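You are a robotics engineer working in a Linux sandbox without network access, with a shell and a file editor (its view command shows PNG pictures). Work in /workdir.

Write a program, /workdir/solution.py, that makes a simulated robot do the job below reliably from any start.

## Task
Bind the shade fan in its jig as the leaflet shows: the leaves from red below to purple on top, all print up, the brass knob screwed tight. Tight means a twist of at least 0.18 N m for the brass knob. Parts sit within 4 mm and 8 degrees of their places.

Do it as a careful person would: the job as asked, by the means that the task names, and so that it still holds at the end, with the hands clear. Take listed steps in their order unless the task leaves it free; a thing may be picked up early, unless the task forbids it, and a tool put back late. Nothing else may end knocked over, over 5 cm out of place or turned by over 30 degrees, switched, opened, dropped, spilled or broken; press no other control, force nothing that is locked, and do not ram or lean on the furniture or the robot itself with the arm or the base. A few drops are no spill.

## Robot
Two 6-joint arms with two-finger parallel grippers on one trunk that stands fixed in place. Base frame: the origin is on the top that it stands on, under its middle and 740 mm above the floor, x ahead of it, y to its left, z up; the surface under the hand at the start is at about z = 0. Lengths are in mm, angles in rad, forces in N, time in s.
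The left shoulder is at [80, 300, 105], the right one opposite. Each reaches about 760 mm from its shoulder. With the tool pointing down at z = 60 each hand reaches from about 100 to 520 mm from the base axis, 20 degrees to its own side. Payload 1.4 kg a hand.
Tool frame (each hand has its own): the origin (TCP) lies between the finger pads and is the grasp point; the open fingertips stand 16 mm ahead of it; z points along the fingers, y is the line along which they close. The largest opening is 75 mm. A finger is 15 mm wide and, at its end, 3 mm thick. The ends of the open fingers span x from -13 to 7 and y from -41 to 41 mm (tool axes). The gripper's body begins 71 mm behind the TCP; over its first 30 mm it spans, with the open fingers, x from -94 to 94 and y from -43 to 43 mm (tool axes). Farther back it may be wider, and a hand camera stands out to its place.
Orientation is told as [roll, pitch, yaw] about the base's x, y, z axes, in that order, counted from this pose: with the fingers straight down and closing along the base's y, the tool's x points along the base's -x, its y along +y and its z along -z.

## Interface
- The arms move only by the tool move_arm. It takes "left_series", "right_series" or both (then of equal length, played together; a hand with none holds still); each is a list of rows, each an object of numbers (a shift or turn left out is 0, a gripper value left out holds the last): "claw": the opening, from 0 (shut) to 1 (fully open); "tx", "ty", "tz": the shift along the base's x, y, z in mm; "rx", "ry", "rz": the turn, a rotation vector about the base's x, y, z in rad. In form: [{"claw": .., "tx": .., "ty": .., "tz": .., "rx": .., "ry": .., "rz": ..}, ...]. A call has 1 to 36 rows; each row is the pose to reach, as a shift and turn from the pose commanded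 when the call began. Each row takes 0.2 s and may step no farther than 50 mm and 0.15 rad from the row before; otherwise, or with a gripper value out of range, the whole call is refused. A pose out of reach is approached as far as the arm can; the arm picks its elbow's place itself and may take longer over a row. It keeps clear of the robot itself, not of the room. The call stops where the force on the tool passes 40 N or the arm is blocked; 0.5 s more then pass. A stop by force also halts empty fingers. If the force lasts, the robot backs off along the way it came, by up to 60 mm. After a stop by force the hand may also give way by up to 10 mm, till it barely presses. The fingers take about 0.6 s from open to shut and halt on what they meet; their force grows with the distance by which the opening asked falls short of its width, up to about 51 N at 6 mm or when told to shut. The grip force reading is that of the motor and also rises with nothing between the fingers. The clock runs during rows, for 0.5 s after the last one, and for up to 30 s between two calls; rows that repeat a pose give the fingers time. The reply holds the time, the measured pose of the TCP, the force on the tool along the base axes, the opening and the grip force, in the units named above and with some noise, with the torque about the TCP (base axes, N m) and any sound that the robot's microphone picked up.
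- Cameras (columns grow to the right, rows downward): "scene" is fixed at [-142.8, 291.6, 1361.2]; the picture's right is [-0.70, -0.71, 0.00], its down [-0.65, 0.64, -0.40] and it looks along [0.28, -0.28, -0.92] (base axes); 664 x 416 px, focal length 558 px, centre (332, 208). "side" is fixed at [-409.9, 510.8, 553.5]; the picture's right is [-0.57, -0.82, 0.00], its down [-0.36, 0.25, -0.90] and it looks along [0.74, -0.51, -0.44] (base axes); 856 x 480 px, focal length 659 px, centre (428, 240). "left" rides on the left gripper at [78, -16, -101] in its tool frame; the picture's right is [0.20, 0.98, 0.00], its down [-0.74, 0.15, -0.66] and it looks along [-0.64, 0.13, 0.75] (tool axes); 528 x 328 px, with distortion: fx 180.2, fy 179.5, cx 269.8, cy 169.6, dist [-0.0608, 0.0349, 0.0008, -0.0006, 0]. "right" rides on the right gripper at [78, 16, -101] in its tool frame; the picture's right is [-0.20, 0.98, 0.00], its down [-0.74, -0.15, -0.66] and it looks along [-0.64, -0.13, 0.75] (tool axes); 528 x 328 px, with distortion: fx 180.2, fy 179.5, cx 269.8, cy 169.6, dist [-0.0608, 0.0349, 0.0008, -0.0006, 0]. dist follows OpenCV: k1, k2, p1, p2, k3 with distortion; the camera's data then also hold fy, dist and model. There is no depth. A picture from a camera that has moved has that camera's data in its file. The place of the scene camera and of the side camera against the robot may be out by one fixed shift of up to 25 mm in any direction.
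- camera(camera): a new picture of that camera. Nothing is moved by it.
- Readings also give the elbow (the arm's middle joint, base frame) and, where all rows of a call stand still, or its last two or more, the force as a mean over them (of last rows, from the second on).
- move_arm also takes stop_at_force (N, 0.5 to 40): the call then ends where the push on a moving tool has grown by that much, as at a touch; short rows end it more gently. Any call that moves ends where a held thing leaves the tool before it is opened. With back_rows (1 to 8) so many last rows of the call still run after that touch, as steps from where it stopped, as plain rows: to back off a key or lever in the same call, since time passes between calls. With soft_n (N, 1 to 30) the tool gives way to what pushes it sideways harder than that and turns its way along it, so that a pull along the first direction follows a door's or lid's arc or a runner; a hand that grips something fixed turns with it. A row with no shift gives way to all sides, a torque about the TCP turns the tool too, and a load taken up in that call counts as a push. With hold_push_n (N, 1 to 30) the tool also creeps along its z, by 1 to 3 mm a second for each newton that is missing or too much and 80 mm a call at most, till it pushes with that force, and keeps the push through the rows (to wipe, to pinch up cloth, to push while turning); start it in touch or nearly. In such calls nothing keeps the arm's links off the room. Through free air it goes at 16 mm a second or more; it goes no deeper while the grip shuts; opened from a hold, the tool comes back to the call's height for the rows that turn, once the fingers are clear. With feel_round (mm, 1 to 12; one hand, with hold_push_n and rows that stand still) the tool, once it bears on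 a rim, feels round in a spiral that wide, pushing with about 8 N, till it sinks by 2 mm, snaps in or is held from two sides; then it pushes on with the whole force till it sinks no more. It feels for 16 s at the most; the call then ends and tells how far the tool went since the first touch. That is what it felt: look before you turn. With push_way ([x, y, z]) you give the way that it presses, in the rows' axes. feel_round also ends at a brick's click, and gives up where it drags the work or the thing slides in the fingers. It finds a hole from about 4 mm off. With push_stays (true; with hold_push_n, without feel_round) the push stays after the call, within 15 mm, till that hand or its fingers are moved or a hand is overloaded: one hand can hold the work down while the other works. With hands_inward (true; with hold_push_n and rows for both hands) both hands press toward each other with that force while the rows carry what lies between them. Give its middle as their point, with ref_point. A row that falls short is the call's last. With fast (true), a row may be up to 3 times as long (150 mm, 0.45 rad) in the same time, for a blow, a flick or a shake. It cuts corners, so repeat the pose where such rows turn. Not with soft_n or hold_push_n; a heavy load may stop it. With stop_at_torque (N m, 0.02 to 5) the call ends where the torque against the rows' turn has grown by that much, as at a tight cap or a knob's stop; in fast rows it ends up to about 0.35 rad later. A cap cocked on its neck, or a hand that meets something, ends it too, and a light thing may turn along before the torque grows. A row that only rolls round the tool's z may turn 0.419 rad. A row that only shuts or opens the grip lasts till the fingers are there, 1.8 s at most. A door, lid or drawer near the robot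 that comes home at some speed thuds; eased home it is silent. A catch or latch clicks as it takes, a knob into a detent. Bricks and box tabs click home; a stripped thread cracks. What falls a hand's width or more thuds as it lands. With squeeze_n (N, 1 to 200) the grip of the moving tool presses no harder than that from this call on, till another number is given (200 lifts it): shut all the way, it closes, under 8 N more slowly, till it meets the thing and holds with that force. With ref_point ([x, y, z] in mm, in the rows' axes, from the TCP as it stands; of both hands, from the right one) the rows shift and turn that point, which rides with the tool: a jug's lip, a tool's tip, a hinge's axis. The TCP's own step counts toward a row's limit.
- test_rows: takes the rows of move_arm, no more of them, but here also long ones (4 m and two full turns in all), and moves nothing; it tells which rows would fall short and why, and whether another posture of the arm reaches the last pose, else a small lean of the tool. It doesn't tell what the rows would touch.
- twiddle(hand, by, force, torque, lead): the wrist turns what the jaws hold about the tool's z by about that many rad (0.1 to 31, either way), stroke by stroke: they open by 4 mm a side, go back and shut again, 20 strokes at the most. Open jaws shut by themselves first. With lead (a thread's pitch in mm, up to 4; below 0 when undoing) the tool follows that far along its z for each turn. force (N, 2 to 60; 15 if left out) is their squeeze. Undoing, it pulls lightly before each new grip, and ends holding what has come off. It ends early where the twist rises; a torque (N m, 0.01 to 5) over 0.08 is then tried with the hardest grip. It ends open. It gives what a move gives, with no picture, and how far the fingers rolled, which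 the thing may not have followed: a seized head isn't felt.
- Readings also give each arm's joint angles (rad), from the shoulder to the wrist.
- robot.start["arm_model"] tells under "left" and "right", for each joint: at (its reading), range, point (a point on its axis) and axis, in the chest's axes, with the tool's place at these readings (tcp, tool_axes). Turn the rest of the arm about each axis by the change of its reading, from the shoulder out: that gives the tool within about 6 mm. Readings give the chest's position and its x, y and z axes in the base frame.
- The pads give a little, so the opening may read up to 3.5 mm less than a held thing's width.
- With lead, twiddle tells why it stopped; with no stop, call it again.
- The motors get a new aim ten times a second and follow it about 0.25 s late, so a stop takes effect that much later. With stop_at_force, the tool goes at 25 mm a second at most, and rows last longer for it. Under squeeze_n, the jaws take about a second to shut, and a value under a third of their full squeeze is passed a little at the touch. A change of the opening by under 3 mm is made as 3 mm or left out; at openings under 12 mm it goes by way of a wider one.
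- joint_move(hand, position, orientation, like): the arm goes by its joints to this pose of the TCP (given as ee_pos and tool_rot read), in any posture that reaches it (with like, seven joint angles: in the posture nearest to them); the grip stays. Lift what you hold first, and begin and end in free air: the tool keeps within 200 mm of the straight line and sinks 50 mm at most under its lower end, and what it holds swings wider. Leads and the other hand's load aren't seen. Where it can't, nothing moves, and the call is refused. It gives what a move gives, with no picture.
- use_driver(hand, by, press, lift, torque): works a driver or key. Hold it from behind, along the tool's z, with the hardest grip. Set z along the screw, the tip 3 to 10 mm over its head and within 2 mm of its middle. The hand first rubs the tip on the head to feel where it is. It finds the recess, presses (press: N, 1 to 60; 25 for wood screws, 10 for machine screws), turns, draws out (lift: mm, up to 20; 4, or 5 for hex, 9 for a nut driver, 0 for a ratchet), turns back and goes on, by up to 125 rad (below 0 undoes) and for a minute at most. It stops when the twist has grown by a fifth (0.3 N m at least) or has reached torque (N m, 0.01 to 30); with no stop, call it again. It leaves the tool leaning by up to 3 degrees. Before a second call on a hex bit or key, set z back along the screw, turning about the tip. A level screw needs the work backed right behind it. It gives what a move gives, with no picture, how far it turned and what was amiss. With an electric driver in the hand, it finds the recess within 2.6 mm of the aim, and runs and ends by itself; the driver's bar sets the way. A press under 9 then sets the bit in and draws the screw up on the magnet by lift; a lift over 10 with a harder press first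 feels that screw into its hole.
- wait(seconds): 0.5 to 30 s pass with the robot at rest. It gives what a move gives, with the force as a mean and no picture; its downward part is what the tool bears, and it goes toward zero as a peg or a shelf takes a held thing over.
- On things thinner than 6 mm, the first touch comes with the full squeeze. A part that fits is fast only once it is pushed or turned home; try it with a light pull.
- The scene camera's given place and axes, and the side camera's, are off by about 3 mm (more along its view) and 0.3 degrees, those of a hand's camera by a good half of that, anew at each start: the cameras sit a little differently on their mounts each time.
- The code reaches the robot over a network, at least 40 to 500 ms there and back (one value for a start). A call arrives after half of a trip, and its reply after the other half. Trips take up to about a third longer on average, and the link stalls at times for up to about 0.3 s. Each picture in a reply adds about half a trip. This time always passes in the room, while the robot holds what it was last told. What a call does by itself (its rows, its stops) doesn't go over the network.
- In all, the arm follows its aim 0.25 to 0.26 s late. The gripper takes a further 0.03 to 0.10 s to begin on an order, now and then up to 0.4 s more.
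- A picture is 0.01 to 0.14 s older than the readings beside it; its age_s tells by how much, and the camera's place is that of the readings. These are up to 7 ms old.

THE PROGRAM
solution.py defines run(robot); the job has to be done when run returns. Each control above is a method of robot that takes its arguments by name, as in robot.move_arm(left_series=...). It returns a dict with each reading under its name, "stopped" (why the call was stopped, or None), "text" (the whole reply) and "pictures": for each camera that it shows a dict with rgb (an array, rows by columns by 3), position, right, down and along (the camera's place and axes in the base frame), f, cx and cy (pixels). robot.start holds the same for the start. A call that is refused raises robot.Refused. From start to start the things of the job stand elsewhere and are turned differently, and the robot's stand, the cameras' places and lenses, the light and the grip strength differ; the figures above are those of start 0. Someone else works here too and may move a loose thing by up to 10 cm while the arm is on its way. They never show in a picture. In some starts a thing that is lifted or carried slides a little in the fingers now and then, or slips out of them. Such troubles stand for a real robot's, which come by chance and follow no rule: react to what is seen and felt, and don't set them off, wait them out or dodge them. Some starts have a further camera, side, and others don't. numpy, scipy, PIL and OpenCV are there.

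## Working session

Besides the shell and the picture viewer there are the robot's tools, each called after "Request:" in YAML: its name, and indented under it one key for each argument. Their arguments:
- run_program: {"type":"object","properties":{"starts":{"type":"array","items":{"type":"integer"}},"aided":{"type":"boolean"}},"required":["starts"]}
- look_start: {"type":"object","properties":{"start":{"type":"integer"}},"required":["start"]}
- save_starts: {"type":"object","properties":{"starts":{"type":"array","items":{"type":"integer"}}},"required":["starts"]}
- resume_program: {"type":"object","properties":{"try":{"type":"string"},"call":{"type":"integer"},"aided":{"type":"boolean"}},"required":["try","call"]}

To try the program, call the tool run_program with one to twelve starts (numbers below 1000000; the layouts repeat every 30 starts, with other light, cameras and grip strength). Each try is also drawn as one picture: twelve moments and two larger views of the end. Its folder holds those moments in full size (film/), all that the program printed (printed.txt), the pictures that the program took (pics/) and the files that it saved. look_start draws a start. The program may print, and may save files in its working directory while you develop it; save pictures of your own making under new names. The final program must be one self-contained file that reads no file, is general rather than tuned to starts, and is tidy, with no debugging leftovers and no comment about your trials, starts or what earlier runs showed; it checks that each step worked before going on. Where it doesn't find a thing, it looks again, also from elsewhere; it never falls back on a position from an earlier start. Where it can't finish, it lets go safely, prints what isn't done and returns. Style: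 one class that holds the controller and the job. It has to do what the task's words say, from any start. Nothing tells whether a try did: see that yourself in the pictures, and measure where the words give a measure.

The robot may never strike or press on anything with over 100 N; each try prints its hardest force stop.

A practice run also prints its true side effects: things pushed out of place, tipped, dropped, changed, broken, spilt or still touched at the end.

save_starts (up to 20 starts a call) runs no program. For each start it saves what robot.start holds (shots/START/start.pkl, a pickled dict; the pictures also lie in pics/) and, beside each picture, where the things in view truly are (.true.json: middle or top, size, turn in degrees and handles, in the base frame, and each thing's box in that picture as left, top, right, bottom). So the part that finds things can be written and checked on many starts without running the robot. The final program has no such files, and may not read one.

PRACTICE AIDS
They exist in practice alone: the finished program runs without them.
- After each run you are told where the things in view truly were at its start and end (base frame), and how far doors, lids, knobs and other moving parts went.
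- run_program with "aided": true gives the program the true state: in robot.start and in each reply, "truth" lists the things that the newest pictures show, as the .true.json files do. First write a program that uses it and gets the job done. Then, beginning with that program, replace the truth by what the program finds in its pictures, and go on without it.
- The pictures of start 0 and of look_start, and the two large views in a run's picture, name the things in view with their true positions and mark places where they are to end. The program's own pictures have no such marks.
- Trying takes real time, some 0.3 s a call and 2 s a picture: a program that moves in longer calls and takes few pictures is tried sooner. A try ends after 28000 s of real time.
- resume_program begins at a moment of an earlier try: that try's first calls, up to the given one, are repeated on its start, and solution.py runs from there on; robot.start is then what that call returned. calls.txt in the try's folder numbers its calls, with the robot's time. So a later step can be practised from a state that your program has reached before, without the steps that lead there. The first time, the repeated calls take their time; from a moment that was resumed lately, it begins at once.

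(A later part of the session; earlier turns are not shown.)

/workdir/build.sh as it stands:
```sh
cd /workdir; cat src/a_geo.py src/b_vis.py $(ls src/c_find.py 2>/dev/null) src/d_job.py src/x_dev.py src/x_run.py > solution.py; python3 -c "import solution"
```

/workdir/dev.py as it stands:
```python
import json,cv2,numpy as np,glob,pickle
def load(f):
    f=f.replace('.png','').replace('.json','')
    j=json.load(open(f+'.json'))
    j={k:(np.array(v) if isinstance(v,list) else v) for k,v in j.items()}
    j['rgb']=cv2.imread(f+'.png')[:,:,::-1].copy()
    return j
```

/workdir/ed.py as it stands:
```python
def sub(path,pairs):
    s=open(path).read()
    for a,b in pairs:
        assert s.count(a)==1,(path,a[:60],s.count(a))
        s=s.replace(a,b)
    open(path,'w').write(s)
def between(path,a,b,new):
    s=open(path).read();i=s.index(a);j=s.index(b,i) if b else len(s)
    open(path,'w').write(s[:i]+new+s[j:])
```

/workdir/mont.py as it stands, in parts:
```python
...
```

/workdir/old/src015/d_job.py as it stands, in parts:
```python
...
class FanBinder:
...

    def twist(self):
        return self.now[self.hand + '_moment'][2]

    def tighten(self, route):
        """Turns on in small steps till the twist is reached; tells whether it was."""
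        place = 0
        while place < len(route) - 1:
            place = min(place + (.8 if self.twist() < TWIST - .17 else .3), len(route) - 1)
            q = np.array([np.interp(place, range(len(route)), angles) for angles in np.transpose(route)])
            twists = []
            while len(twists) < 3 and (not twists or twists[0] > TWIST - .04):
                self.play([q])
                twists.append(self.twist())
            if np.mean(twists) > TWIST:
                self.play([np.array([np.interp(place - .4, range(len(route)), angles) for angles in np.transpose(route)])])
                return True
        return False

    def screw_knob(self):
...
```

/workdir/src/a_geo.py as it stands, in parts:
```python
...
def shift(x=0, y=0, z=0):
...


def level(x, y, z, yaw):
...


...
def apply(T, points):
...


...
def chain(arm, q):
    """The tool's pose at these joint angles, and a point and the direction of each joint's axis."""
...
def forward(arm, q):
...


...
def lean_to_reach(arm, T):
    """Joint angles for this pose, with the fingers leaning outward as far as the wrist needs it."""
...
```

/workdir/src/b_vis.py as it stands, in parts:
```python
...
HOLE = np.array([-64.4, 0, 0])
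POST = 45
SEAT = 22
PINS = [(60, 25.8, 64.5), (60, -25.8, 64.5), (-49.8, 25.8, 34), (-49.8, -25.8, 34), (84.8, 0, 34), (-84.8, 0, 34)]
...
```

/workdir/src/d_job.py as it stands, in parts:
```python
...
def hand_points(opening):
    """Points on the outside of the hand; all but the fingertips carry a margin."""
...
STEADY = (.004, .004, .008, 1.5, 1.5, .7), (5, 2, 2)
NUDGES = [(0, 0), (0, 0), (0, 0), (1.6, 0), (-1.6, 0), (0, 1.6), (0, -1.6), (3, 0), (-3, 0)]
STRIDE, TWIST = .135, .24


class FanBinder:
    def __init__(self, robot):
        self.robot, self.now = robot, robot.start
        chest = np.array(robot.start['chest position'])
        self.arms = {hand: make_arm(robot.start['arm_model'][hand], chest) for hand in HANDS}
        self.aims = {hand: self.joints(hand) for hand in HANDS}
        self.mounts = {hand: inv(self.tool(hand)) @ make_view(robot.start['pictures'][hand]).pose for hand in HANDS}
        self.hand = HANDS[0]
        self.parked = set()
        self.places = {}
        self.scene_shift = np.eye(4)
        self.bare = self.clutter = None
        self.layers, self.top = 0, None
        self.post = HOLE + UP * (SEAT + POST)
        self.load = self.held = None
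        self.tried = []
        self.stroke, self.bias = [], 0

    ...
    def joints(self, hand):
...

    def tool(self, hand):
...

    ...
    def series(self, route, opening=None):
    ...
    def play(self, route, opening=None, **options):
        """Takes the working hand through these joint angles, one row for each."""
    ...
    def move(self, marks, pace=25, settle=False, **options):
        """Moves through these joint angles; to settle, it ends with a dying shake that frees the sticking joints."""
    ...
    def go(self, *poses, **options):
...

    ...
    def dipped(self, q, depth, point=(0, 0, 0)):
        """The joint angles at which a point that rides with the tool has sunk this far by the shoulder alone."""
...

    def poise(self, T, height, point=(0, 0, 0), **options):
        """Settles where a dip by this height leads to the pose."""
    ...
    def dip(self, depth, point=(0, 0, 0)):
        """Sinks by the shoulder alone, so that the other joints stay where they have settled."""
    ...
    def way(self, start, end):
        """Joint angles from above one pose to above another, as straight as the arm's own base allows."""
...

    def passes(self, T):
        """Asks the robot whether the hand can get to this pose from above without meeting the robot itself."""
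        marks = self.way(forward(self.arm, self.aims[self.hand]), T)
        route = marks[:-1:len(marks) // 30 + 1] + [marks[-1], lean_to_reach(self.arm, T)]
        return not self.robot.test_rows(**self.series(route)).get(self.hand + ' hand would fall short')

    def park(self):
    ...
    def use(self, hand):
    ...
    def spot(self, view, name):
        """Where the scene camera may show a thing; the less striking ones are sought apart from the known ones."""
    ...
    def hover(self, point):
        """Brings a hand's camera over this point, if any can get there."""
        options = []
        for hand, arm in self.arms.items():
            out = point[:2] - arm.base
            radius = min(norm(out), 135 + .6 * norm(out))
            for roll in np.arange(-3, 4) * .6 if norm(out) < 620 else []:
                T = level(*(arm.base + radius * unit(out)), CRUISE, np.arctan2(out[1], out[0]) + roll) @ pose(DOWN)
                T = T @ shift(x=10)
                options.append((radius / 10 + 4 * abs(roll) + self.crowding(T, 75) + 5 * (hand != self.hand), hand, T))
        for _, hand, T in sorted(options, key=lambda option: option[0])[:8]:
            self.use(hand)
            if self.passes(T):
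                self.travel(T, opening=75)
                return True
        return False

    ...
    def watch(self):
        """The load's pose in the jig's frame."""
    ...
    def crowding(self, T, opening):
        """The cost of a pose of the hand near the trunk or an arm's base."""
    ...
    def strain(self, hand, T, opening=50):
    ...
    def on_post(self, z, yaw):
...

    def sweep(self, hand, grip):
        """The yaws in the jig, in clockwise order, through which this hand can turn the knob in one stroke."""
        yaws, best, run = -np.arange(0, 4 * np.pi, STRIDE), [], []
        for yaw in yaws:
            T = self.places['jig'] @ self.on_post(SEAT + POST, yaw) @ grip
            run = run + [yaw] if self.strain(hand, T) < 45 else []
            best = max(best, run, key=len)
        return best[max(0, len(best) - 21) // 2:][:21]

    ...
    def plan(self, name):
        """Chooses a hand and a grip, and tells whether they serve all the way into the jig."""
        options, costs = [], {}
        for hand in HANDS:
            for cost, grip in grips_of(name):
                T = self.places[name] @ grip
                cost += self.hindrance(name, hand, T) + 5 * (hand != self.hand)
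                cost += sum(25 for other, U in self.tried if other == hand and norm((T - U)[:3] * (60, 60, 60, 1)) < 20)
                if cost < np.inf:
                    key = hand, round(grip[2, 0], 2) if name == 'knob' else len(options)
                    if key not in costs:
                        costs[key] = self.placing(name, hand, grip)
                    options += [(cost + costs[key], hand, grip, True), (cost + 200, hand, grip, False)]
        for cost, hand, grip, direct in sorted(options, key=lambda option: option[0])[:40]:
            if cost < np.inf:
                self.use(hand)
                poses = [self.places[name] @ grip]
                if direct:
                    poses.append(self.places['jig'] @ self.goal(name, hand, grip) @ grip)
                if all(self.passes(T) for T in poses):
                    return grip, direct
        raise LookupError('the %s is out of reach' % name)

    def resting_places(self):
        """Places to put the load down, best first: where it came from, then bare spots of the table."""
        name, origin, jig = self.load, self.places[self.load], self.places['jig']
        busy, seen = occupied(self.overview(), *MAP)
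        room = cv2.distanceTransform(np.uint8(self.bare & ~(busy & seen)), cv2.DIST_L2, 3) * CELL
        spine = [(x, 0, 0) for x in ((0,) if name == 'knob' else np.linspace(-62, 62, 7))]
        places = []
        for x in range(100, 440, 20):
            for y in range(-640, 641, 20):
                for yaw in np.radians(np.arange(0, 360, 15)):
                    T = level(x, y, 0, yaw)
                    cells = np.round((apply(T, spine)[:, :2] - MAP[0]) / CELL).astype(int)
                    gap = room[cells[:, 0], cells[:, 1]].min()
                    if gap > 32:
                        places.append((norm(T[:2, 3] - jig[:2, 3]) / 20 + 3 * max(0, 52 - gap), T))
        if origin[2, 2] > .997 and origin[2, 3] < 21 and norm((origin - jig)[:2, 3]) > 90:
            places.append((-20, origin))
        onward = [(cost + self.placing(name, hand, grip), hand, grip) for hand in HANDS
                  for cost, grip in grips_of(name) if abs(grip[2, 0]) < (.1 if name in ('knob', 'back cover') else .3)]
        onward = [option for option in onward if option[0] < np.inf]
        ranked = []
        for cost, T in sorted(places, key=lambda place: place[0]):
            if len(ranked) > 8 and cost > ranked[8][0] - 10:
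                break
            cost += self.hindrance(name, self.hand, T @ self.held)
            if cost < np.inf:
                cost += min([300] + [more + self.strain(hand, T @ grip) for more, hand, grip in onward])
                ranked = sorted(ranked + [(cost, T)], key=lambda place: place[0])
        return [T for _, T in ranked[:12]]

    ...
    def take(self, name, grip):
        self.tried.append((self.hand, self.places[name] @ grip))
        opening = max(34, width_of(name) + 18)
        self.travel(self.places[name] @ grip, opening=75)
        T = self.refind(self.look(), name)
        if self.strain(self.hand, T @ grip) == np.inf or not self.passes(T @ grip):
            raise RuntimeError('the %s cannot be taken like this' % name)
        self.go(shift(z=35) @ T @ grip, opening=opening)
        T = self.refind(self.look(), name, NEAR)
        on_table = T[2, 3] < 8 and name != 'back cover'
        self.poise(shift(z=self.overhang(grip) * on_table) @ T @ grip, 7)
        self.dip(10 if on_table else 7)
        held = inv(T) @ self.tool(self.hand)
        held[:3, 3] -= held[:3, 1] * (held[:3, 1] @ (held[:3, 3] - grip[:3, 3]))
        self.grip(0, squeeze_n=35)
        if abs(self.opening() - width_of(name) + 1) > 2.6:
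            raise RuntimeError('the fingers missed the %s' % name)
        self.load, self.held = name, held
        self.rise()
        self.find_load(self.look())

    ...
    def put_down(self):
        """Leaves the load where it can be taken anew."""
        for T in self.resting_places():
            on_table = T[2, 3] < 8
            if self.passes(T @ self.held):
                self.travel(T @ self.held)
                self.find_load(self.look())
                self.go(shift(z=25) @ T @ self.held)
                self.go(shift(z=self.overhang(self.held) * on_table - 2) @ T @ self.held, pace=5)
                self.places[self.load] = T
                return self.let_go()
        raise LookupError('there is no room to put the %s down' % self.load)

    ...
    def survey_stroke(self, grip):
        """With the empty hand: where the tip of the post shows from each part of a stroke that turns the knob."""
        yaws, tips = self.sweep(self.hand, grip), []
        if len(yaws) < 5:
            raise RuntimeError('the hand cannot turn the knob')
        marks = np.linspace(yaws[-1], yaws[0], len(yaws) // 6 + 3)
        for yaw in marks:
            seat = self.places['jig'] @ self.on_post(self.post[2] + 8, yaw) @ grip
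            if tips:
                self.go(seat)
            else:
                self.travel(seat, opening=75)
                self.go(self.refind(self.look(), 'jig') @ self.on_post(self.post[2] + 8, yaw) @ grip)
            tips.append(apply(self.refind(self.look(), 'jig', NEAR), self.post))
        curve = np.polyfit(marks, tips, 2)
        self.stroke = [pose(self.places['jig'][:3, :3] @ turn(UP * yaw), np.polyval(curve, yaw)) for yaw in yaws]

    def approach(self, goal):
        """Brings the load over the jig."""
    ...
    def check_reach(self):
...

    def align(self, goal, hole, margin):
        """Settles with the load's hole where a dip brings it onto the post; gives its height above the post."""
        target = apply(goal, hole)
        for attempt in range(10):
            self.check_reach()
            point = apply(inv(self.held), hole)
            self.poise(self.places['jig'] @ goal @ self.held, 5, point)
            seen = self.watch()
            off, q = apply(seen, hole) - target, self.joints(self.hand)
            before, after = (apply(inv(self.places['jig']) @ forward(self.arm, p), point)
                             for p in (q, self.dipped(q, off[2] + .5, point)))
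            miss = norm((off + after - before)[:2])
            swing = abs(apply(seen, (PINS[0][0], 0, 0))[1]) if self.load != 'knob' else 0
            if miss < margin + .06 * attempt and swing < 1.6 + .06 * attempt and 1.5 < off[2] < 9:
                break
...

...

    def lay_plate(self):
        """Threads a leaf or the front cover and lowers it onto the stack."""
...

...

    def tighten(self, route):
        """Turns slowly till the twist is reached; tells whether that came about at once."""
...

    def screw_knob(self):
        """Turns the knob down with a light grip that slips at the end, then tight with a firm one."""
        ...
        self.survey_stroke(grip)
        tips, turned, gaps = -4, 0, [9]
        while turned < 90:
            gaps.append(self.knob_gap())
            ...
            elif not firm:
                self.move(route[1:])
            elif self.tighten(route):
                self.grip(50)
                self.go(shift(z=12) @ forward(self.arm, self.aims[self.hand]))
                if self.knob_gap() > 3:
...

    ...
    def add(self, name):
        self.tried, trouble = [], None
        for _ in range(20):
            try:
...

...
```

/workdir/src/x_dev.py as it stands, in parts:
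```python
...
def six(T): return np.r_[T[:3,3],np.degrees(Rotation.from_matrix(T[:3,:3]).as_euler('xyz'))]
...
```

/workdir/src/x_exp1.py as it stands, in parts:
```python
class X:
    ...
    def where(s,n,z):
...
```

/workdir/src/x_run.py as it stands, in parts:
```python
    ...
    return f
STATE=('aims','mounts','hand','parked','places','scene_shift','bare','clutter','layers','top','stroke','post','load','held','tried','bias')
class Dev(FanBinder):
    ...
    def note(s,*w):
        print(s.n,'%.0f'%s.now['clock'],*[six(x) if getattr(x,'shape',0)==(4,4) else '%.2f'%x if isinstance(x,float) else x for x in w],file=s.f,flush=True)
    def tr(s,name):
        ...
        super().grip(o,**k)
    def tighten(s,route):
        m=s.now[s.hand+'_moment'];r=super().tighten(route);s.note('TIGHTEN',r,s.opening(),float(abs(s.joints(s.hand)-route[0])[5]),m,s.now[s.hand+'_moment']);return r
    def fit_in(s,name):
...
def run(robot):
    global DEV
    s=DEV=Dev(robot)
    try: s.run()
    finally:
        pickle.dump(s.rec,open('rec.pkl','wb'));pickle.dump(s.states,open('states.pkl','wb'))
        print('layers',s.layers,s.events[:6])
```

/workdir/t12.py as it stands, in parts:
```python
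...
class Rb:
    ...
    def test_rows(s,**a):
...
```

```bash
cd /workdir && cat > t23.py <<'E'
from lib import *
exec(open('src/d_job.py').read())
S,arms,aims=pickle.load(open('selfs.pkl','rb'))
S=[s for s in S if s[2]=='ok' or 'body' in s[2]]
y=np.array([s[2]!='ok' for s in S])
Ts=[];Ps=[]
for h,q,_ in S:
    T,p,_=chain(arms[h],q);Ts.append(T);Ps.append(p)
Ts=np.array(Ts);Ps=np.array(Ps);sg=np.array([1 if s[0]=='left' else -1 for s in S])
B=np.array([np.r_[arms[s[0]].base,0] for s in S]);EL=Ps[:,2].copy();SH=Ps[:,1].copy()
print(len(y),y.sum());print(Ps[0],B[0])
def seg(P,a,b):
    a=np.broadcast_to(a,(len(P),3))[:,None];b=np.broadcast_to(b,(len(P),3))[:,None]
    t=np.clip(((P-a)*(b-a)).sum(-1)/((b-a)**2).sum(-1),0,1)
    return norm(P-a-t[...,None]*(b-a),axis=-1)
def world(H): return np.einsum('nij,nkj->nki',Ts[:,:3,:3],H[None]*np.c_[np.ones(len(y)),sg,np.ones(len(y))][:,None])+Ts[:,None,:3,3]
P=world(hand_points(60))
d_old=np.min([norm(P[...,:2]-c[:,None,:2],axis=-1).min(1) for c in (B,B*(1,-1,1),0*B)],0)
for lo in range(0,130,10): m=(d_old>=lo)&(d_old<lo+10);print(lo,m.sum(),y[m].sum())
which=np.argmin([norm(Ts[:,:2,3]-c[:,:2],axis=-1) for c in (B,B*(1,-1,1),0*B)],0)
print([(y[which==k].sum(),(which==k).sum()) for k in range(3)])
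pickle.dump((y,Ts,B,SH,EL,sg,which,Ps),open('selff.pkl','wb'))
for k in (1,2):
  for i in np.where(y&(which==k))[0][:14]: print(k,six(Ts[i]),'%.0f'%d_old[i])
E
python3 t23.py
```

```text
5374 374
[[ 59.8 299.9  64.1]
 [ 57.  319.7 105. ]
 [ 67.8 244.4 357.8]
 [ 32.3 493.2 378.5]
 [ 25.7 539.5 308.9]
 [ 29.9 504.1 269.8]] [ 59.8 299.9   0. ]
0 159 32
10 484 68
20 420 63
30 413 47
40 385 39
50 411 30
60 467 41
70 389 21
80 454 15
90 360 9
100 288 6
110 235 3
120 172 0
[(np.int64(246), np.int64(3783)), (np.int64(17), np.int64(132)), (np.int64(111), np.int64(1459))]
1 [  75.5 -197.    60.1  178.3   13.3   62.8] 15
1 [ 126.7 -166.4   10.  -180.     4.8  128.9] 90
1 [  19.9 -165.9   45.  -180.    23.6  177.7] 87
1 [ 144.6 -179.1   10.1  180.    12.3   94.7] 60
1 [ 111.9 -213.3   45.1  180.    32.2   38.6] 36
1 [  88.5 -185.7   65.1 -178.1   24.   176.8] 67
1 [  82.  -176.3   65.   180.    -7.7   -8.2] 76
1 [  44.3 -188.4   70.1  180.    32.1   33.2] 59
1 [   8.2 -199.3   65.1 -180.    26.3  101.9] 42
1 [  12.6 -168.8   20.1 -180.    21.   101. ] 31
1 [  85.   173.4   60.  -180.     9.1 -132.7] 62
1 [ 10.8 173.6  35.  180.   21.6   1.1] 81
1 [ 74.6 157.1  65.  178.1  27.8 173. ] 92
1 [  72.3  214.4   60.  -180.    35.  -102.3] 27
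2 [  49.6   65.6   70.  -180.    15.4   98.6] 18
2 [  -6.   -63.7  115.  -180.     6.2   91.2] 14
2 [ -6.1 -74.8 135.  180.   16.8  18.1] 21
2 [  90.2  -11.6  135.  -180.    36.2  161. ] 25
2 [  19.8   98.2   20.  -180.     0.9  162.1] 54
2 [ 107.9  -59.    70.  -180.    18.3  156.6] 12
2 [  57.7  -61.4   20.1 -180.    23.9   97.8] 6
2 [129.7 128.7  85.  180.   34.3  92.2] 24
2 [  87.4  -41.8  135.  -180.    22.   163.3] 31
2 [ 59.8 -61.5  40.  180.   15.3  49.9] 37
2 [  44.9  108.3   60.  -180.    -9.   105.3] 31
2 [  15.6  -63.6  135.  -180.    19.2  127.3] 17
2 [ 21.9 -47.6  85.  180.    5.5  49.6] 10
2 [ 49.4 -58.4  95.  180.   18.   -0.6] 19
```

```bash
cd /workdir && cat > t24.py <<'E'
from lib import *
from scipy.optimize import minimize
y,Ts,B,SH,EL,sg,which,Ps=pickle.load(open('selff.pkl','rb'))
def seg(P,a,b):
    a=np.broadcast_to(a,(len(P),3))[:,None];b=np.broadcast_to(b,(len(P),3))[:,None]
    t=np.clip(((P-a)*(b-a)).sum(-1)/((b-a)**2).sum(-1),0,1)
    return norm(P-a-t[...,None]*(b-a),axis=-1)
def world(H): return np.einsum('nij,nkj->nki',Ts[:,:3,:3],H[None]*np.c_[np.ones(len(y)),sg,np.ones(len(y))][:,None])+Ts[:,None,:3,3]
W=world(np.array([(-44,0,-166.)]))[:,0]
links=np.concatenate([a[:,None]+(b-a)[:,None]*np.linspace(0,1,10)[:,None] for a,b in((SH,EL),(EL,Ps[:,3]),(Ps[:,3],W))],1)
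p0=dict(x0=-80,x1=80,zb=-86,rb=45,cx=85,cy=-16,cz=-110,rc=35,rm=40,rf=20,base=50,h=105,up=35,pole=40,link=35,fx=-30,mz=-130)
def gaps(p):
    H=[(x,0,p['zb']) for x in np.linspace(p['x0'],p['x1'],5)]+[(p['cx'],p['cy'],p['cz']),(-44,0,p['mz']),(-44,0,-166)]+[(0,30,0),(0,-30,0),(p['fx'],30,-30),(p['fx'],-30,-30)]
    R=np.array([p['rb']]*5+[p['rc'],p['rm'],p['rm']]+[p['rf']]*4);P=world(np.array(H,float))
    return np.stack([(seg(P,B,B+(0,0,p['h']))-R).min(1)-p['base'],(seg(P,SH,EL)-R).min(1)-p['up'],(norm(P[...,:2],axis=-1)-R).min(1)-p['pole'],
      norm(links[...,:2],axis=-1).min(1)-p['link']-p['pole'],(seg(P,B*(1,-1,1),B*(1,-1,1)+(0,0,p['h']))-R).min(1)-p['base']],1)
K=list(p0);x0=np.array([p0[k] for k in K],float)
def loss(x):
    g=gaps(dict(zip(K,x))).min(1)/3
    return np.where(y,3*np.logaddexp(0,g),np.logaddexp(0,-g)).clip(0,8).sum()+((x-x0)**2).sum()/200
r=minimize(loss,x0,method='Powell',options=dict(maxfev=2500));p=dict(zip(K,r.x));print({k:round(v) for k,v in p.items()},r.fun)
G=gaps(p);g=G.min(1)
for lo in range(-50,70,10): m=(g>=lo)&(g<lo+10);print(lo,m.sum(),y[m].sum(),np.bincount(G[m&y].argmin(1),minlength=5))
print('far bad',(y&(g>20)).sum())
for i in np.where(y&(g>15))[0][:20]: print(six(Ts[i]),G[i])
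E
time python3 t24.py
```

```text
{'x0': -35, 'x1': -31, 'zb': -79, 'rb': 82, 'cx': 75, 'cy': -18, 'cz': -129, 'rc': 27, 'rm': 47, 'rf': 19, 'base': 60, 'h': 78, 'up': 42, 'pole': -6, 'link': 18, 'fx': -30, 'mz': -130} 1414.1051295168247
-50 3 3 [0 2 1 0 0]
-40 16 15 [ 0 15  0  0  0]
-30 27 21 [ 0 15  5  0  1]
-20 92 66 [ 0 49 14  1  2]
-10 270 144 [  1 115  20   2   6]
0 522 63 [ 1 34 19  6  3]
10 644 38 [ 2 16 16  2  2]
20 660 15 [1 4 9 1 0]
30 598 4 [0 0 4 0 0]
40 513 1 [0 1 0 0 0]
50 483 0 [0 0 0 0 0]
60 386 0 [0 0 0 0 0]
far bad 20
[  19.8   98.2   20.  -180.     0.9  162.1] [ 70.7  67.1  25.8  91.8 246.9]
[  87.4  -41.8  135.  -180.    22.   163.3] [229.2 167.5  18.7  53.6 154.4]
[  28.1   77.   135.   179.6    4.9 -164.5] [115.   90.4  22.4  87.5 265.7]
[ 68.2 131.4  20.  180.   30.   33.2] [ 23.1  18.8  81.  176.3 296.3]
[  65.   -52.    45.  -180.    -7.2 -152.7] [195.4 176.4  31.3 104.1 131.6]
[   8.    98.8   35.  -180.    -3.4  163.1] [ 73.3  68.2  22.4  89.  247.4]
[   6.9   69.6   95.  -180.    -7.5 -169.1] [ 98.2  86.5  15.4  96.2 246.9]
[  13.9   71.1  135.  -180.    -0.  -163.4] [116.4  93.6  15.7  88.5 262.3]
[  59.6  -74.1  135.  -180.    12.6  140.6] [266.1 170.7  17.4  52.8 116.4]
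[  50.   164.9   70.  -180.    -7.5  154.5] [ 27.3  16.9  95.5 159.  309.8]
[  77.6   38.5   40.  -180.     8.3  150.2] [135.4 128.3  23.3  86.6 190.7]
[  -3.   193.6   60.  -180.    -7.8   93.8] [ 27.7  18.7  72.9 106.4 314.1]
[ 51.7 111.6 135.  179.7  -7.9  24.9] [ 92.8  80.   17.9  66.7 275.2]
[ 76.8  59.4  20.  180.   25.6 -10.1] [101.9  97.3  23.5 106.  218.4]
[  38.1   64.7  135.  -180.     3.4 -164. ] [124.   98.7  20.6  89.7 255. ]
[  38.6  461.3   20.  -180.     8.5   15.5] [ 21.5  16.9 380.  227.5 615.2]
[ -16.1 -106.6   10.1  180.    29.    18.7] [263.3 209.5  27.6  20.   66.5]
[ 70.7  99.2  65.  180.   -3.9  88. ] [ 93.1  45.3  15.5  66.9 223.2]
[  18.2 -100.5   85.  -180.    17.9 -115.3] [ 86.   75.1  19.6  97.4 263.7]
[ 106.3 -124.6   10.   180.    -2.8   17.4] [ 22.9  21.2  77.3 138.9 293.9]
real	1m16.343s
user	1m9.906s
sys	0m6.540s
```

```bash
cd /workdir && cat > t25.py <<'E'
from lib import *
exec(open('src/d_job.py').read())
y,Ts,B,SH,EL,sg,which,Ps=pickle.load(open('selff.pkl','rb'))
def seg(P,a,b):
    a=np.broadcast_to(a,(len(P),3))[:,None];b=np.broadcast_to(b,(len(P),3))[:,None]
    t=np.clip(((P-a)*(b-a)).sum(-1)/((b-a)**2).sum(-1),0,1)
    return norm(P-a-t[...,None]*(b-a),axis=-1)
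def world(H): return np.einsum('nij,kj->nki',Ts[:,:3,:3],H)+Ts[:,None,:3,3]
P=world(hand_points(60))
d=np.stack([seg(P,B,B+(0,0,105)).min(1),seg(P,SH,EL).min(1),seg(P,0*B,0*B+(0,0,105)).min(1),seg(P,0*B,0*B+(0,0,905)).min(1),seg(P,B*(1,-1,1),B*(1,-1,1)+(0,0,105)).min(1)],1)
own=np.minimum(d[:,0],d[:,1])
m0=(d[:,3]>110)&(d[:,4]>110)
print('own: rows base gap, cols upper gap')
for lo in range(10,130,15):
    print('%3d'%lo,' '.join('%3d/%3d'%(y[m].sum(),m.sum()) for l2 in range(10,130,15) for m in [m0&(d[:,0]>=lo)&(d[:,0]<lo+15)&(d[:,1]>=l2)&(d[:,1]<l2+15)]))
m0=(own>100)&(d[:,4]>110)
print('trunk: rows short, cols pole')
for lo in range(0,130,15):
    print('%3d'%lo,' '.join('%3d/%3d'%(y[m].sum(),m.sum()) for l2 in range(0,130,15) for m in [m0&(d[:,2]>=lo)&(d[:,2]<lo+15)&(d[:,3]>=l2)&(d[:,3]<l2+15)]))
print('own by radius of tcp (rows) and of wrist (cols)')
W=world(np.array([(-44,0,-166.)]))[:,0];rw=norm((W-B)[:,:2],axis=1);rt=norm((Ts[:,:3,3]-B)[:,:2],axis=1);m0=(d[:,3]>110)&(d[:,4]>110)
for lo in range(80,260,20):
    print('%3d'%lo,' '.join('%3d/%3d'%(y[m].sum(),m.sum()) for l2 in range(0,260,20) for m in [m0&(rt>=lo)&(rt<lo+20)&(rw>=l2)&(rw<l2+20)]))
E
time python3 t25.py
```

```text
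own: rows base gap, cols upper gap
 10   5/ 14   1/  4   0/  0   0/  0   0/  0   0/  0   0/  0   0/  0
 25  28/ 51   6/ 12   1/  1   0/  0   0/  0   0/  0   0/  0   0/  0
 40  10/ 32  22/ 81   4/  9   1/  1   0/  0   0/  0   0/  0   0/  0
 55   9/ 18   8/ 70  67/213   0/ 13   1/  2   0/  0   0/  0   0/  0
 70   3/ 16   2/ 80  13/152  14/287   2/ 19   0/  0   0/  0   0/  0
 85   0/  7   0/ 93   0/ 80   5/153   7/294   0/  7   0/  0   0/  0
100   0/  0   0/  9   0/ 67   0/ 53   0/135   4/211   1/  3   0/  0
115   0/  0   0/  0   0/ 13   0/ 59   0/ 43   1/117   0/179   0/  3
trunk: rows short, cols pole
  0   4/ 10   0/  0   0/  0   0/  0   0/  0   0/  0   0/  0   0/  0   0/  0
 15  10/ 16   7/ 36   0/  0   0/  0   0/  0   0/  0   0/  0   0/  0   0/  0
 30   5/ 18  11/ 36   9/ 47   0/  0   0/  0   0/  0   0/  0   0/  0   0/  0
 45   6/ 23   8/ 37   0/ 36   3/ 32   0/  0   0/  0   0/  0   0/  0   0/  0
 60   5/ 21   0/ 28   5/ 41   1/ 32   0/ 46   0/  0   0/  0   0/  0   0/  0
 75   0/ 15   3/ 22   0/ 27   0/ 34   1/ 33   1/ 32   0/  0   0/  0   0/  0
 90   0/ 11   2/ 19   0/ 16   0/ 23   0/ 19   0/ 38   1/ 34   0/  0   0/  0
105   0/  1   0/  4   0/  9   0/ 20   0/ 26   0/ 34   0/ 39   0/ 20   0/  0
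120   0/  0   0/  0   0/  0   0/  5   0/ 16   0/ 33   0/ 29   0/ 32   0/  1
own by radius of tcp (rows) and of wrist (cols)
 80   1/  1   1/  3   0/  0   1/  1  15/ 30   4/ 24   2/ 31   5/  7   0/  0   0/  0   0/  0   0/  0   0/  0
100   0/  0   0/  0   2/  8   9/ 41   9/ 73  18/127  15/ 98   7/ 48   2/ 15   0/  0   0/  0   0/  0   0/  0
120   0/  0   0/  0   1/  2   5/ 15   7/ 58  18/118  16/166  12/127   5/ 77   2/ 23   0/  0   0/  0   0/  0
140   0/  0   0/  0   0/  0   3/  4   3/  4  11/ 57  12/103  12/246   1/141   0/ 68   0/ 49   0/  5   0/  0
160   0/  0   0/  0   0/  0   0/  0   0/  0   1/  8   5/ 37   2/ 97   2/150   3/103   0/ 65   0/ 24   0/  3
180   0/  0   0/  0   0/  0   0/  0   0/  0   0/  0   3/ 14   5/ 49   1/ 93   0/131   0/125   0/ 44   0/ 23
200   0/  0   0/  0   0/  0   0/  0   0/  0   0/  0   0/  0   1/ 12   0/ 25   0/ 63   0/176   0/ 85   0/ 40
220   0/  0   0/  0   0/  0   0/  0   0/  0   0/  0   0/  0   0/  0   1/ 20   0/ 40   0/ 69   0/193   0/ 81
240   0/  0   0/  0   0/  0   0/  0   0/  0   0/  0   0/  0   0/  0   0/  0   0/  1   0/  5   0/  4   0/ 23
real	0m0.643s
user	0m0.674s
sys	0m0.098s
```

```bash
cd /workdir
cat > e1.py <<'E'
from ed import *
P='src/d_job.py'
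sub(P,[
("""NUDGES = [(0, 0), (0, 0), (0, 0), (1.6, 0), (-1.6, 0), (0, 1.6), (0, -1.6), (3, 0), (-3, 0)]
STRIDE, TWIST = .135, .24
""","""STRIDE = .135
SPOTS = np.stack(np.mgrid[-10:10.1:.25, -10:10.1:.25], -1)


def alike(T, U, limit):
    return norm((T - U)[:3] * (60, 60, 60, 1)) < limit


def belief_round(spot, spread):
    \"\"\"A map of SPOTS that tells how likely each is, for something that should be at this spot.\"\"\"
    return (1 + (norm(SPOTS - spot, axis=2) / spread) ** 2 / 6) ** -4
"""),
("""        self.tried = []
        self.stroke""","""        self.tried, self.barred, self.margin = [], [], 0
        self.stroke"""),
("""    def passes(self, T):
        \"\"\"Asks the robot whether the hand can get to this pose from above without meeting the robot itself.\"\"\"
        marks = self.way(forward(self.arm, self.aims[self.hand]), T)
        route = marks[:-1:len(marks) // 30 + 1] + [marks[-1], lean_to_reach(self.arm, T)]
        return not self.robot.test_rows(**self.series(route)).get(self.hand + ' hand would fall short')
""","""    def is_barred(self, hand, T):
        return any(other == hand and alike(T, U, 3 + self.margin) for other, U in self.barred)

    def passes(self, T, margin=0):
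        \"\"\"Asks the robot whether the hand can get to this pose, and that far round it, without meeting the robot.\"\"\"
        marks = self.way(forward(self.arm, self.aims[self.hand]), T)
        round_it = [shift(*margin * way) @ T for way in np.array([(0, 0), (1, 0), (0, 1), (-1, 0), (0, -1)])]
        route = marks[:-1:len(marks) // 30 + 1] + marks[-1:] + [lean_to_reach(self.arm, U) for U in round_it]
        if self.robot.test_rows(**self.series(route)).get(self.hand + ' hand would fall short'):
            self.barred.append((self.hand, T))
            return False
        return True
"""),
("""            radius = min(norm(out), 135 + .6 * norm(out))
            for roll in np.arange(-3, 4) * .6 if norm(out) < 620 else []:
""","""            radius = min(max(norm(out), 175), 135 + .6 * norm(out))
            for roll in np.arange(-3, 4) * .6 if norm(out) < 620 else []:
"""),
("""                options.append((radius / 10 + 4 * abs(roll) + self.crowding(T, 75) + 5 * (hand != self.hand), hand, T))
        for _, hand, T in sorted(options, key=lambda option: option[0])[:8]:
""","""                options.append((radius / 10 + 4 * abs(roll) + self.crowding(T, 75) / 4 + 5 * (hand != self.hand), hand, T))
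        for _, hand, T in sorted(options, key=lambda option: option[0]):
"""),
("""            run = run + [yaw] if self.strain(hand, T) < 45 else []
""","""            run = run + [yaw] if self.strain(hand, T) < 130 and not self.is_barred(hand, T) else []
"""),
("""                cost += sum(25 for other, U in self.tried if other == hand and norm((T - U)[:3] * (60, 60, 60, 1)) < 20)
""","""                cost += sum(25 for other, U in self.tried if other == hand and alike(T, U, 20))
"""),
("""            if self.passes(T @ self.held):
""","""            if self.passes(T @ self.held, self.margin / 2):
"""),
("""not self.passes(T @ grip):""","""not self.passes(T @ grip, self.margin / 2):"""),
("""        yaws, tips = self.sweep(self.hand, grip), []
        if len(yaws) < 5:
            raise RuntimeError('the hand cannot turn the knob')
""","""        yaws, tips = [], []
        while not yaws or not all(self.passes(self.places['jig'] @ self.on_post(SEAT + POST - 5, yaw) @ grip, self.margin / 2)
                                  for yaw in yaws[-1:] + yaws[:-1:2]):
            yaws = self.sweep(self.hand, grip)
            if len(yaws) < 5:
                raise RuntimeError('the hand cannot turn the knob')
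"""),
("""        self.tried, trouble = [], None
""","""        self.tried, self.barred, self.margin, trouble = [], [], 9, None
"""),
])
between(P,"        for cost, hand, grip, direct in sorted(options","    def resting_places","""        for cost, hand, grip, direct in sorted(options, key=lambda option: option[0]):
            goal = self.goal(name, hand, grip) if direct else None
            poses = [self.places[name] @ grip] + ([] if goal is None else [self.places['jig'] @ goal @ grip])
            if cost < np.inf and not any(self.is_barred(hand, T) for T in poses):
                self.use(hand)
                if all(self.passes(T, self.margin) for T in poses):
                    return grip, goal is not None
        self.barred, self.margin = [], self.margin / 3
        raise RuntimeError('the %s is out of reach' % name)

""")
between(P,"    def align(self","    def lay_plate","""    def align(self, goal, hole, belief, drift):
        \"\"\"Settles where a dip has good odds to bring the hole onto the post; tells where it will land, and from what height.\"\"\"
        odds = cv2.GaussianBlur(belief, (0, 0), 3)
        best = SPOTS[np.unravel_index(odds.argmax(), odds.shape)]
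        for attempt in range(10):
            self.check_reach()
            point = apply(inv(self.held), hole)
            self.poise(self.places['jig'] @ shift(*best - drift) @ goal @ self.held, 4.5, point)
            seen = self.watch()
            off, q = apply(seen, hole) - self.post, self.joints(self.hand)
            before, after = (apply(inv(self.places['jig']) @ forward(self.arm, p), point)
                             for p in (q, self.dipped(q, off[2] + 1, point)))
            landing = (off + after - before)[:2] + drift
            worth = odds.flat[norm(SPOTS - landing, axis=2).argmin()] / odds.max()
            swing = abs(apply(seen, (PINS[0][0], 0, 0))[1]) if self.load != 'knob' else 0
            if worth > .85 - .05 * attempt and swing < 1.6 + .06 * attempt and 1 < off[2] < 9:
                break
        return landing, off[2]

    def touch(self, goal, hole, belief, drift=0):
        \"\"\"Dips the load toward the post: where its hole should land, where it has got to, and its height by the joints.\"\"\"
        landing, height = self.align(goal, hole, belief, drift)
        self.dip(height + 7.5, apply(inv(self.held), hole))
        landed = apply(self.watch(), hole) - self.post
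        return landing, landed, apply(self.tool(self.hand) @ inv(self.held), hole)[2]

    def back_off(self):
        self.go(shift(z=12) @ forward(self.arm, self.aims[self.hand]), pace=6)
        self.watch()

    def thread(self, goal):
        \"\"\"Brings the load's hole onto the post; each miss tells where the post is not.

        The camera shows the load a little too far away. The knob sinks only a little, so it first
        touches the tip beside its hole to learn that height.\"\"\"
        self.approach(goal)
        sight = apply(goal @ self.held, self.mounts[self.hand][:3, 3]) - self.post
        knob, drift, tips = self.load == 'knob', np.zeros(2), []
        belief = belief_round(-.8 * sight[:2] / sight[2], 1.3 if knob else .9)
        hole = np.zeros(3) if knob else HOLE
        if knob:
            tips.append(self.touch(goal, hole, belief_round(7 * (goal @ self.held)[:2, 1], 2.5))[2])
            self.back_off()
        for _ in range(20 if knob else 12):
            landing, landed, height = self.touch(goal, hole, belief, drift)
            if (height < np.median(tips) - 1.5) if knob else (landed[2] < np.median(tips + [-1]) - 2.4):
                return shift(*landed[:2]) @ goal
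            tips.append(height if knob else landed[2])
            belief *= 1 - .85 / (1 + np.exp((norm(SPOTS - landed[:2], axis=2) - 1.1) / .25))
            drift = np.clip(drift + .4 * (landed[:2] - landing), -1.5, 1.5)
            self.back_off()
        raise RuntimeError('the %s does not go onto the post' % self.load)

""")
between(P,"    def tighten(self","    def screw_knob","""    def twist(self):
        return self.now[self.hand + '_moment'][2]

    def tighten(self, route, enough):
        \"\"\"Turns slowly till the twist rises, then on in small steps; tells whether it got to be enough.\"\"\"
        steps = [a + (b - a) * part for a, b in zip(route, route[1:]) for part in (1 / 3, 2 / 3, 1)][:36]
        self.now = self.robot.move_arm(**self.series(steps), stop_at_torque=.2)
        self.aims[self.hand] = self.joints(self.hand) if self.now['stopped'] else steps[-1]
        if self.now['stopped'] and abs(self.joints(self.hand) - route[-1])[5] > .25:
            axis = shift(y=self.bias)
            start = forward(self.arm, self.aims[self.hand]) @ axis
            for angle in np.arange(1, 17) * .02:
                self.play([lean_to_reach(self.arm, start @ level(0, 0, 0, angle) @ inv(axis))] * 3)
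                if self.twist() > enough:
                    return True
        return False

""")
sub(P,[
("""        tips, turned, gaps = -4, 0, [9]
""","""        tips, turned, gaps, friction = -4, 0, [9], [.05]
"""),
("""                self.move(route[1:])
            elif self.tighten(route):
""","""                self.move(route[1:])
                friction += [self.twist()] * int(gaps[-1] > 1.5)
            elif self.tighten(route, .29 + np.clip(np.median(friction), .03, .15)):
"""),
])
X='src/x_run.py'
sub(X,[
("""    def tighten(s,route):
        m=s.now[s.hand+'_moment'];r=super().tighten(route);s.note('TIGHTEN',r,""","""    def touch(s,*a):
        r=super().touch(*a);s.note('  TOUCH',*r);return r
    def twist(s):
        t=super().twist();s.note('   twist',float(t),'J6',float(s.joints(s.hand)[5]));return t
    def tighten(s,route,enough):
        m=s.now[s.hand+'_moment'];r=super().tighten(route,enough);s.note('TIGHTEN',r,float(enough),"""),
("'tried','bias')","'tried','bias','barred','margin')"),
("        print(s.n,'%.0f'%s.now['clock'],","        print(s.n,'%.0f'%s.now['clock'],"),
("print('layers',s.layers,s.events[:6])","print('layers',s.layers,'wall %.0f cpu %.0f'%(time.time()-t0,time.process_time()),s.events[:6])"),
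("    s=DEV=Dev(robot)\n","    t0=time.time();s=DEV=Dev(robot)\n"),
])
E
python3 e1.py && sh build.sh && cat t12.py
```

```text
from lib import *
from tr import *
import sys
exec(open('src/d_job.py').read())
OFF=pickle.load(open('off.pkl','rb'))
class Rb:
    Refused=KeyError
    def __init__(s,st): s.start=st
    def camera(s,camera): return s.start
    def test_rows(s,**a):
        assert len(list(a.values())[0])<=36
        return {}
class F(FanBinder):
    def play(s,route,*a,**k): s.aims[s.hand]=route[-1].copy();s.parked.discard(s.hand)
    def spot(s,v,n): return [(1,shift(*OFF[s.k])@s.P[n])]
    def locate(s,n): s.places[n]=s.P[n]
for k in map(int,sys.argv[1:]):
    st=start(k);T={nm(t):t for t in truth(k) if 'size' in t}
    s=F(Rb(st));s.k=k;s.P={n:level(*t['centre'][:2],t['foot_top_z'][0]+(12 if t['tilt']>5 else 0),np.radians(t['yaw'])) for n,t in T.items()}
    t0=time.time();s.explore();out=[]
    for n in PLATES+['knob']:
        s.tried=[]
        for a in range(3):
            try: g,d=s.plan(n)
            except LookupError as e: out.append(str(e));break
            U=s.places[n]@g;h=s.hindrance(n,s.hand,U);tilt=np.degrees(np.arcsin(g[2,0]));pl=s.placing(n,s.hand,g)
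            if h>35 or abs(tilt)>20 or not d or (pl>35): out.append('%s %s t%.0f h%.0f p%.0f'%(n[:5],s.hand[0],tilt,h,pl))
            if d: break
            s.load,s.held=n,g;R=s.resting_places();s.load=None
            if not R: out.append('NOROOM');break
            s.places[n]=R[0];out.append('->%s'%six(R[0])[[0,1,5]])
        del s.places[n];s.layers+=1
    print(k,'%.0fs'%(time.time()-t0),'; '.join(out),flush=True)
```

```bash
cd /workdir && cat > e2.py <<'E'
from ed import *
P='src/d_job.py'
sub(P,[
("""            goal = self.goal(name, hand, grip) if direct else None
""","""            goal = self.goal(name, hand, grip) if direct and cost < np.inf else None
"""),
("""    def sweep(self, hand, grip):""","""    def turned(self, yaw):
        return self.places['jig'] @ self.on_post(SEAT + POST - 3, yaw)

    def sweep(self, hand, grip):"""),
("""            T = self.places['jig'] @ self.on_post(SEAT + POST, yaw) @ grip
""","""            T = self.turned(yaw) @ grip
"""),
("""        while not yaws or not all(self.passes(self.places['jig'] @ self.on_post(SEAT + POST - 5, yaw) @ grip, self.margin / 2)
                                  for yaw in yaws[-1:] + yaws[:-1:2]):
""","""        while not yaws or not all(self.passes(self.turned(yaw) @ grip, self.margin / 2) for yaw in yaws[-1:] + yaws[:-1:3]):
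"""),
])
E
python3 e2.py && sh build.sh && sed -i 's/s.tried=\[\]/s.tried=[];s.margin=9/; s/except LookupError/except RuntimeError/' t12.py && python3 t12.py 15 1
```

```text
15 8s red l t-10 h12 pinf; ->[200.  40.  30.]; yello l t10 h38 p34; green l t0 h11 pinf; ->[200.  40.  30.]; teal l t0 h6 pinf; ->[200.  40.  30.]; front l t0 h7 pinf; ->[200.  40.  30.]
1 1s 
```

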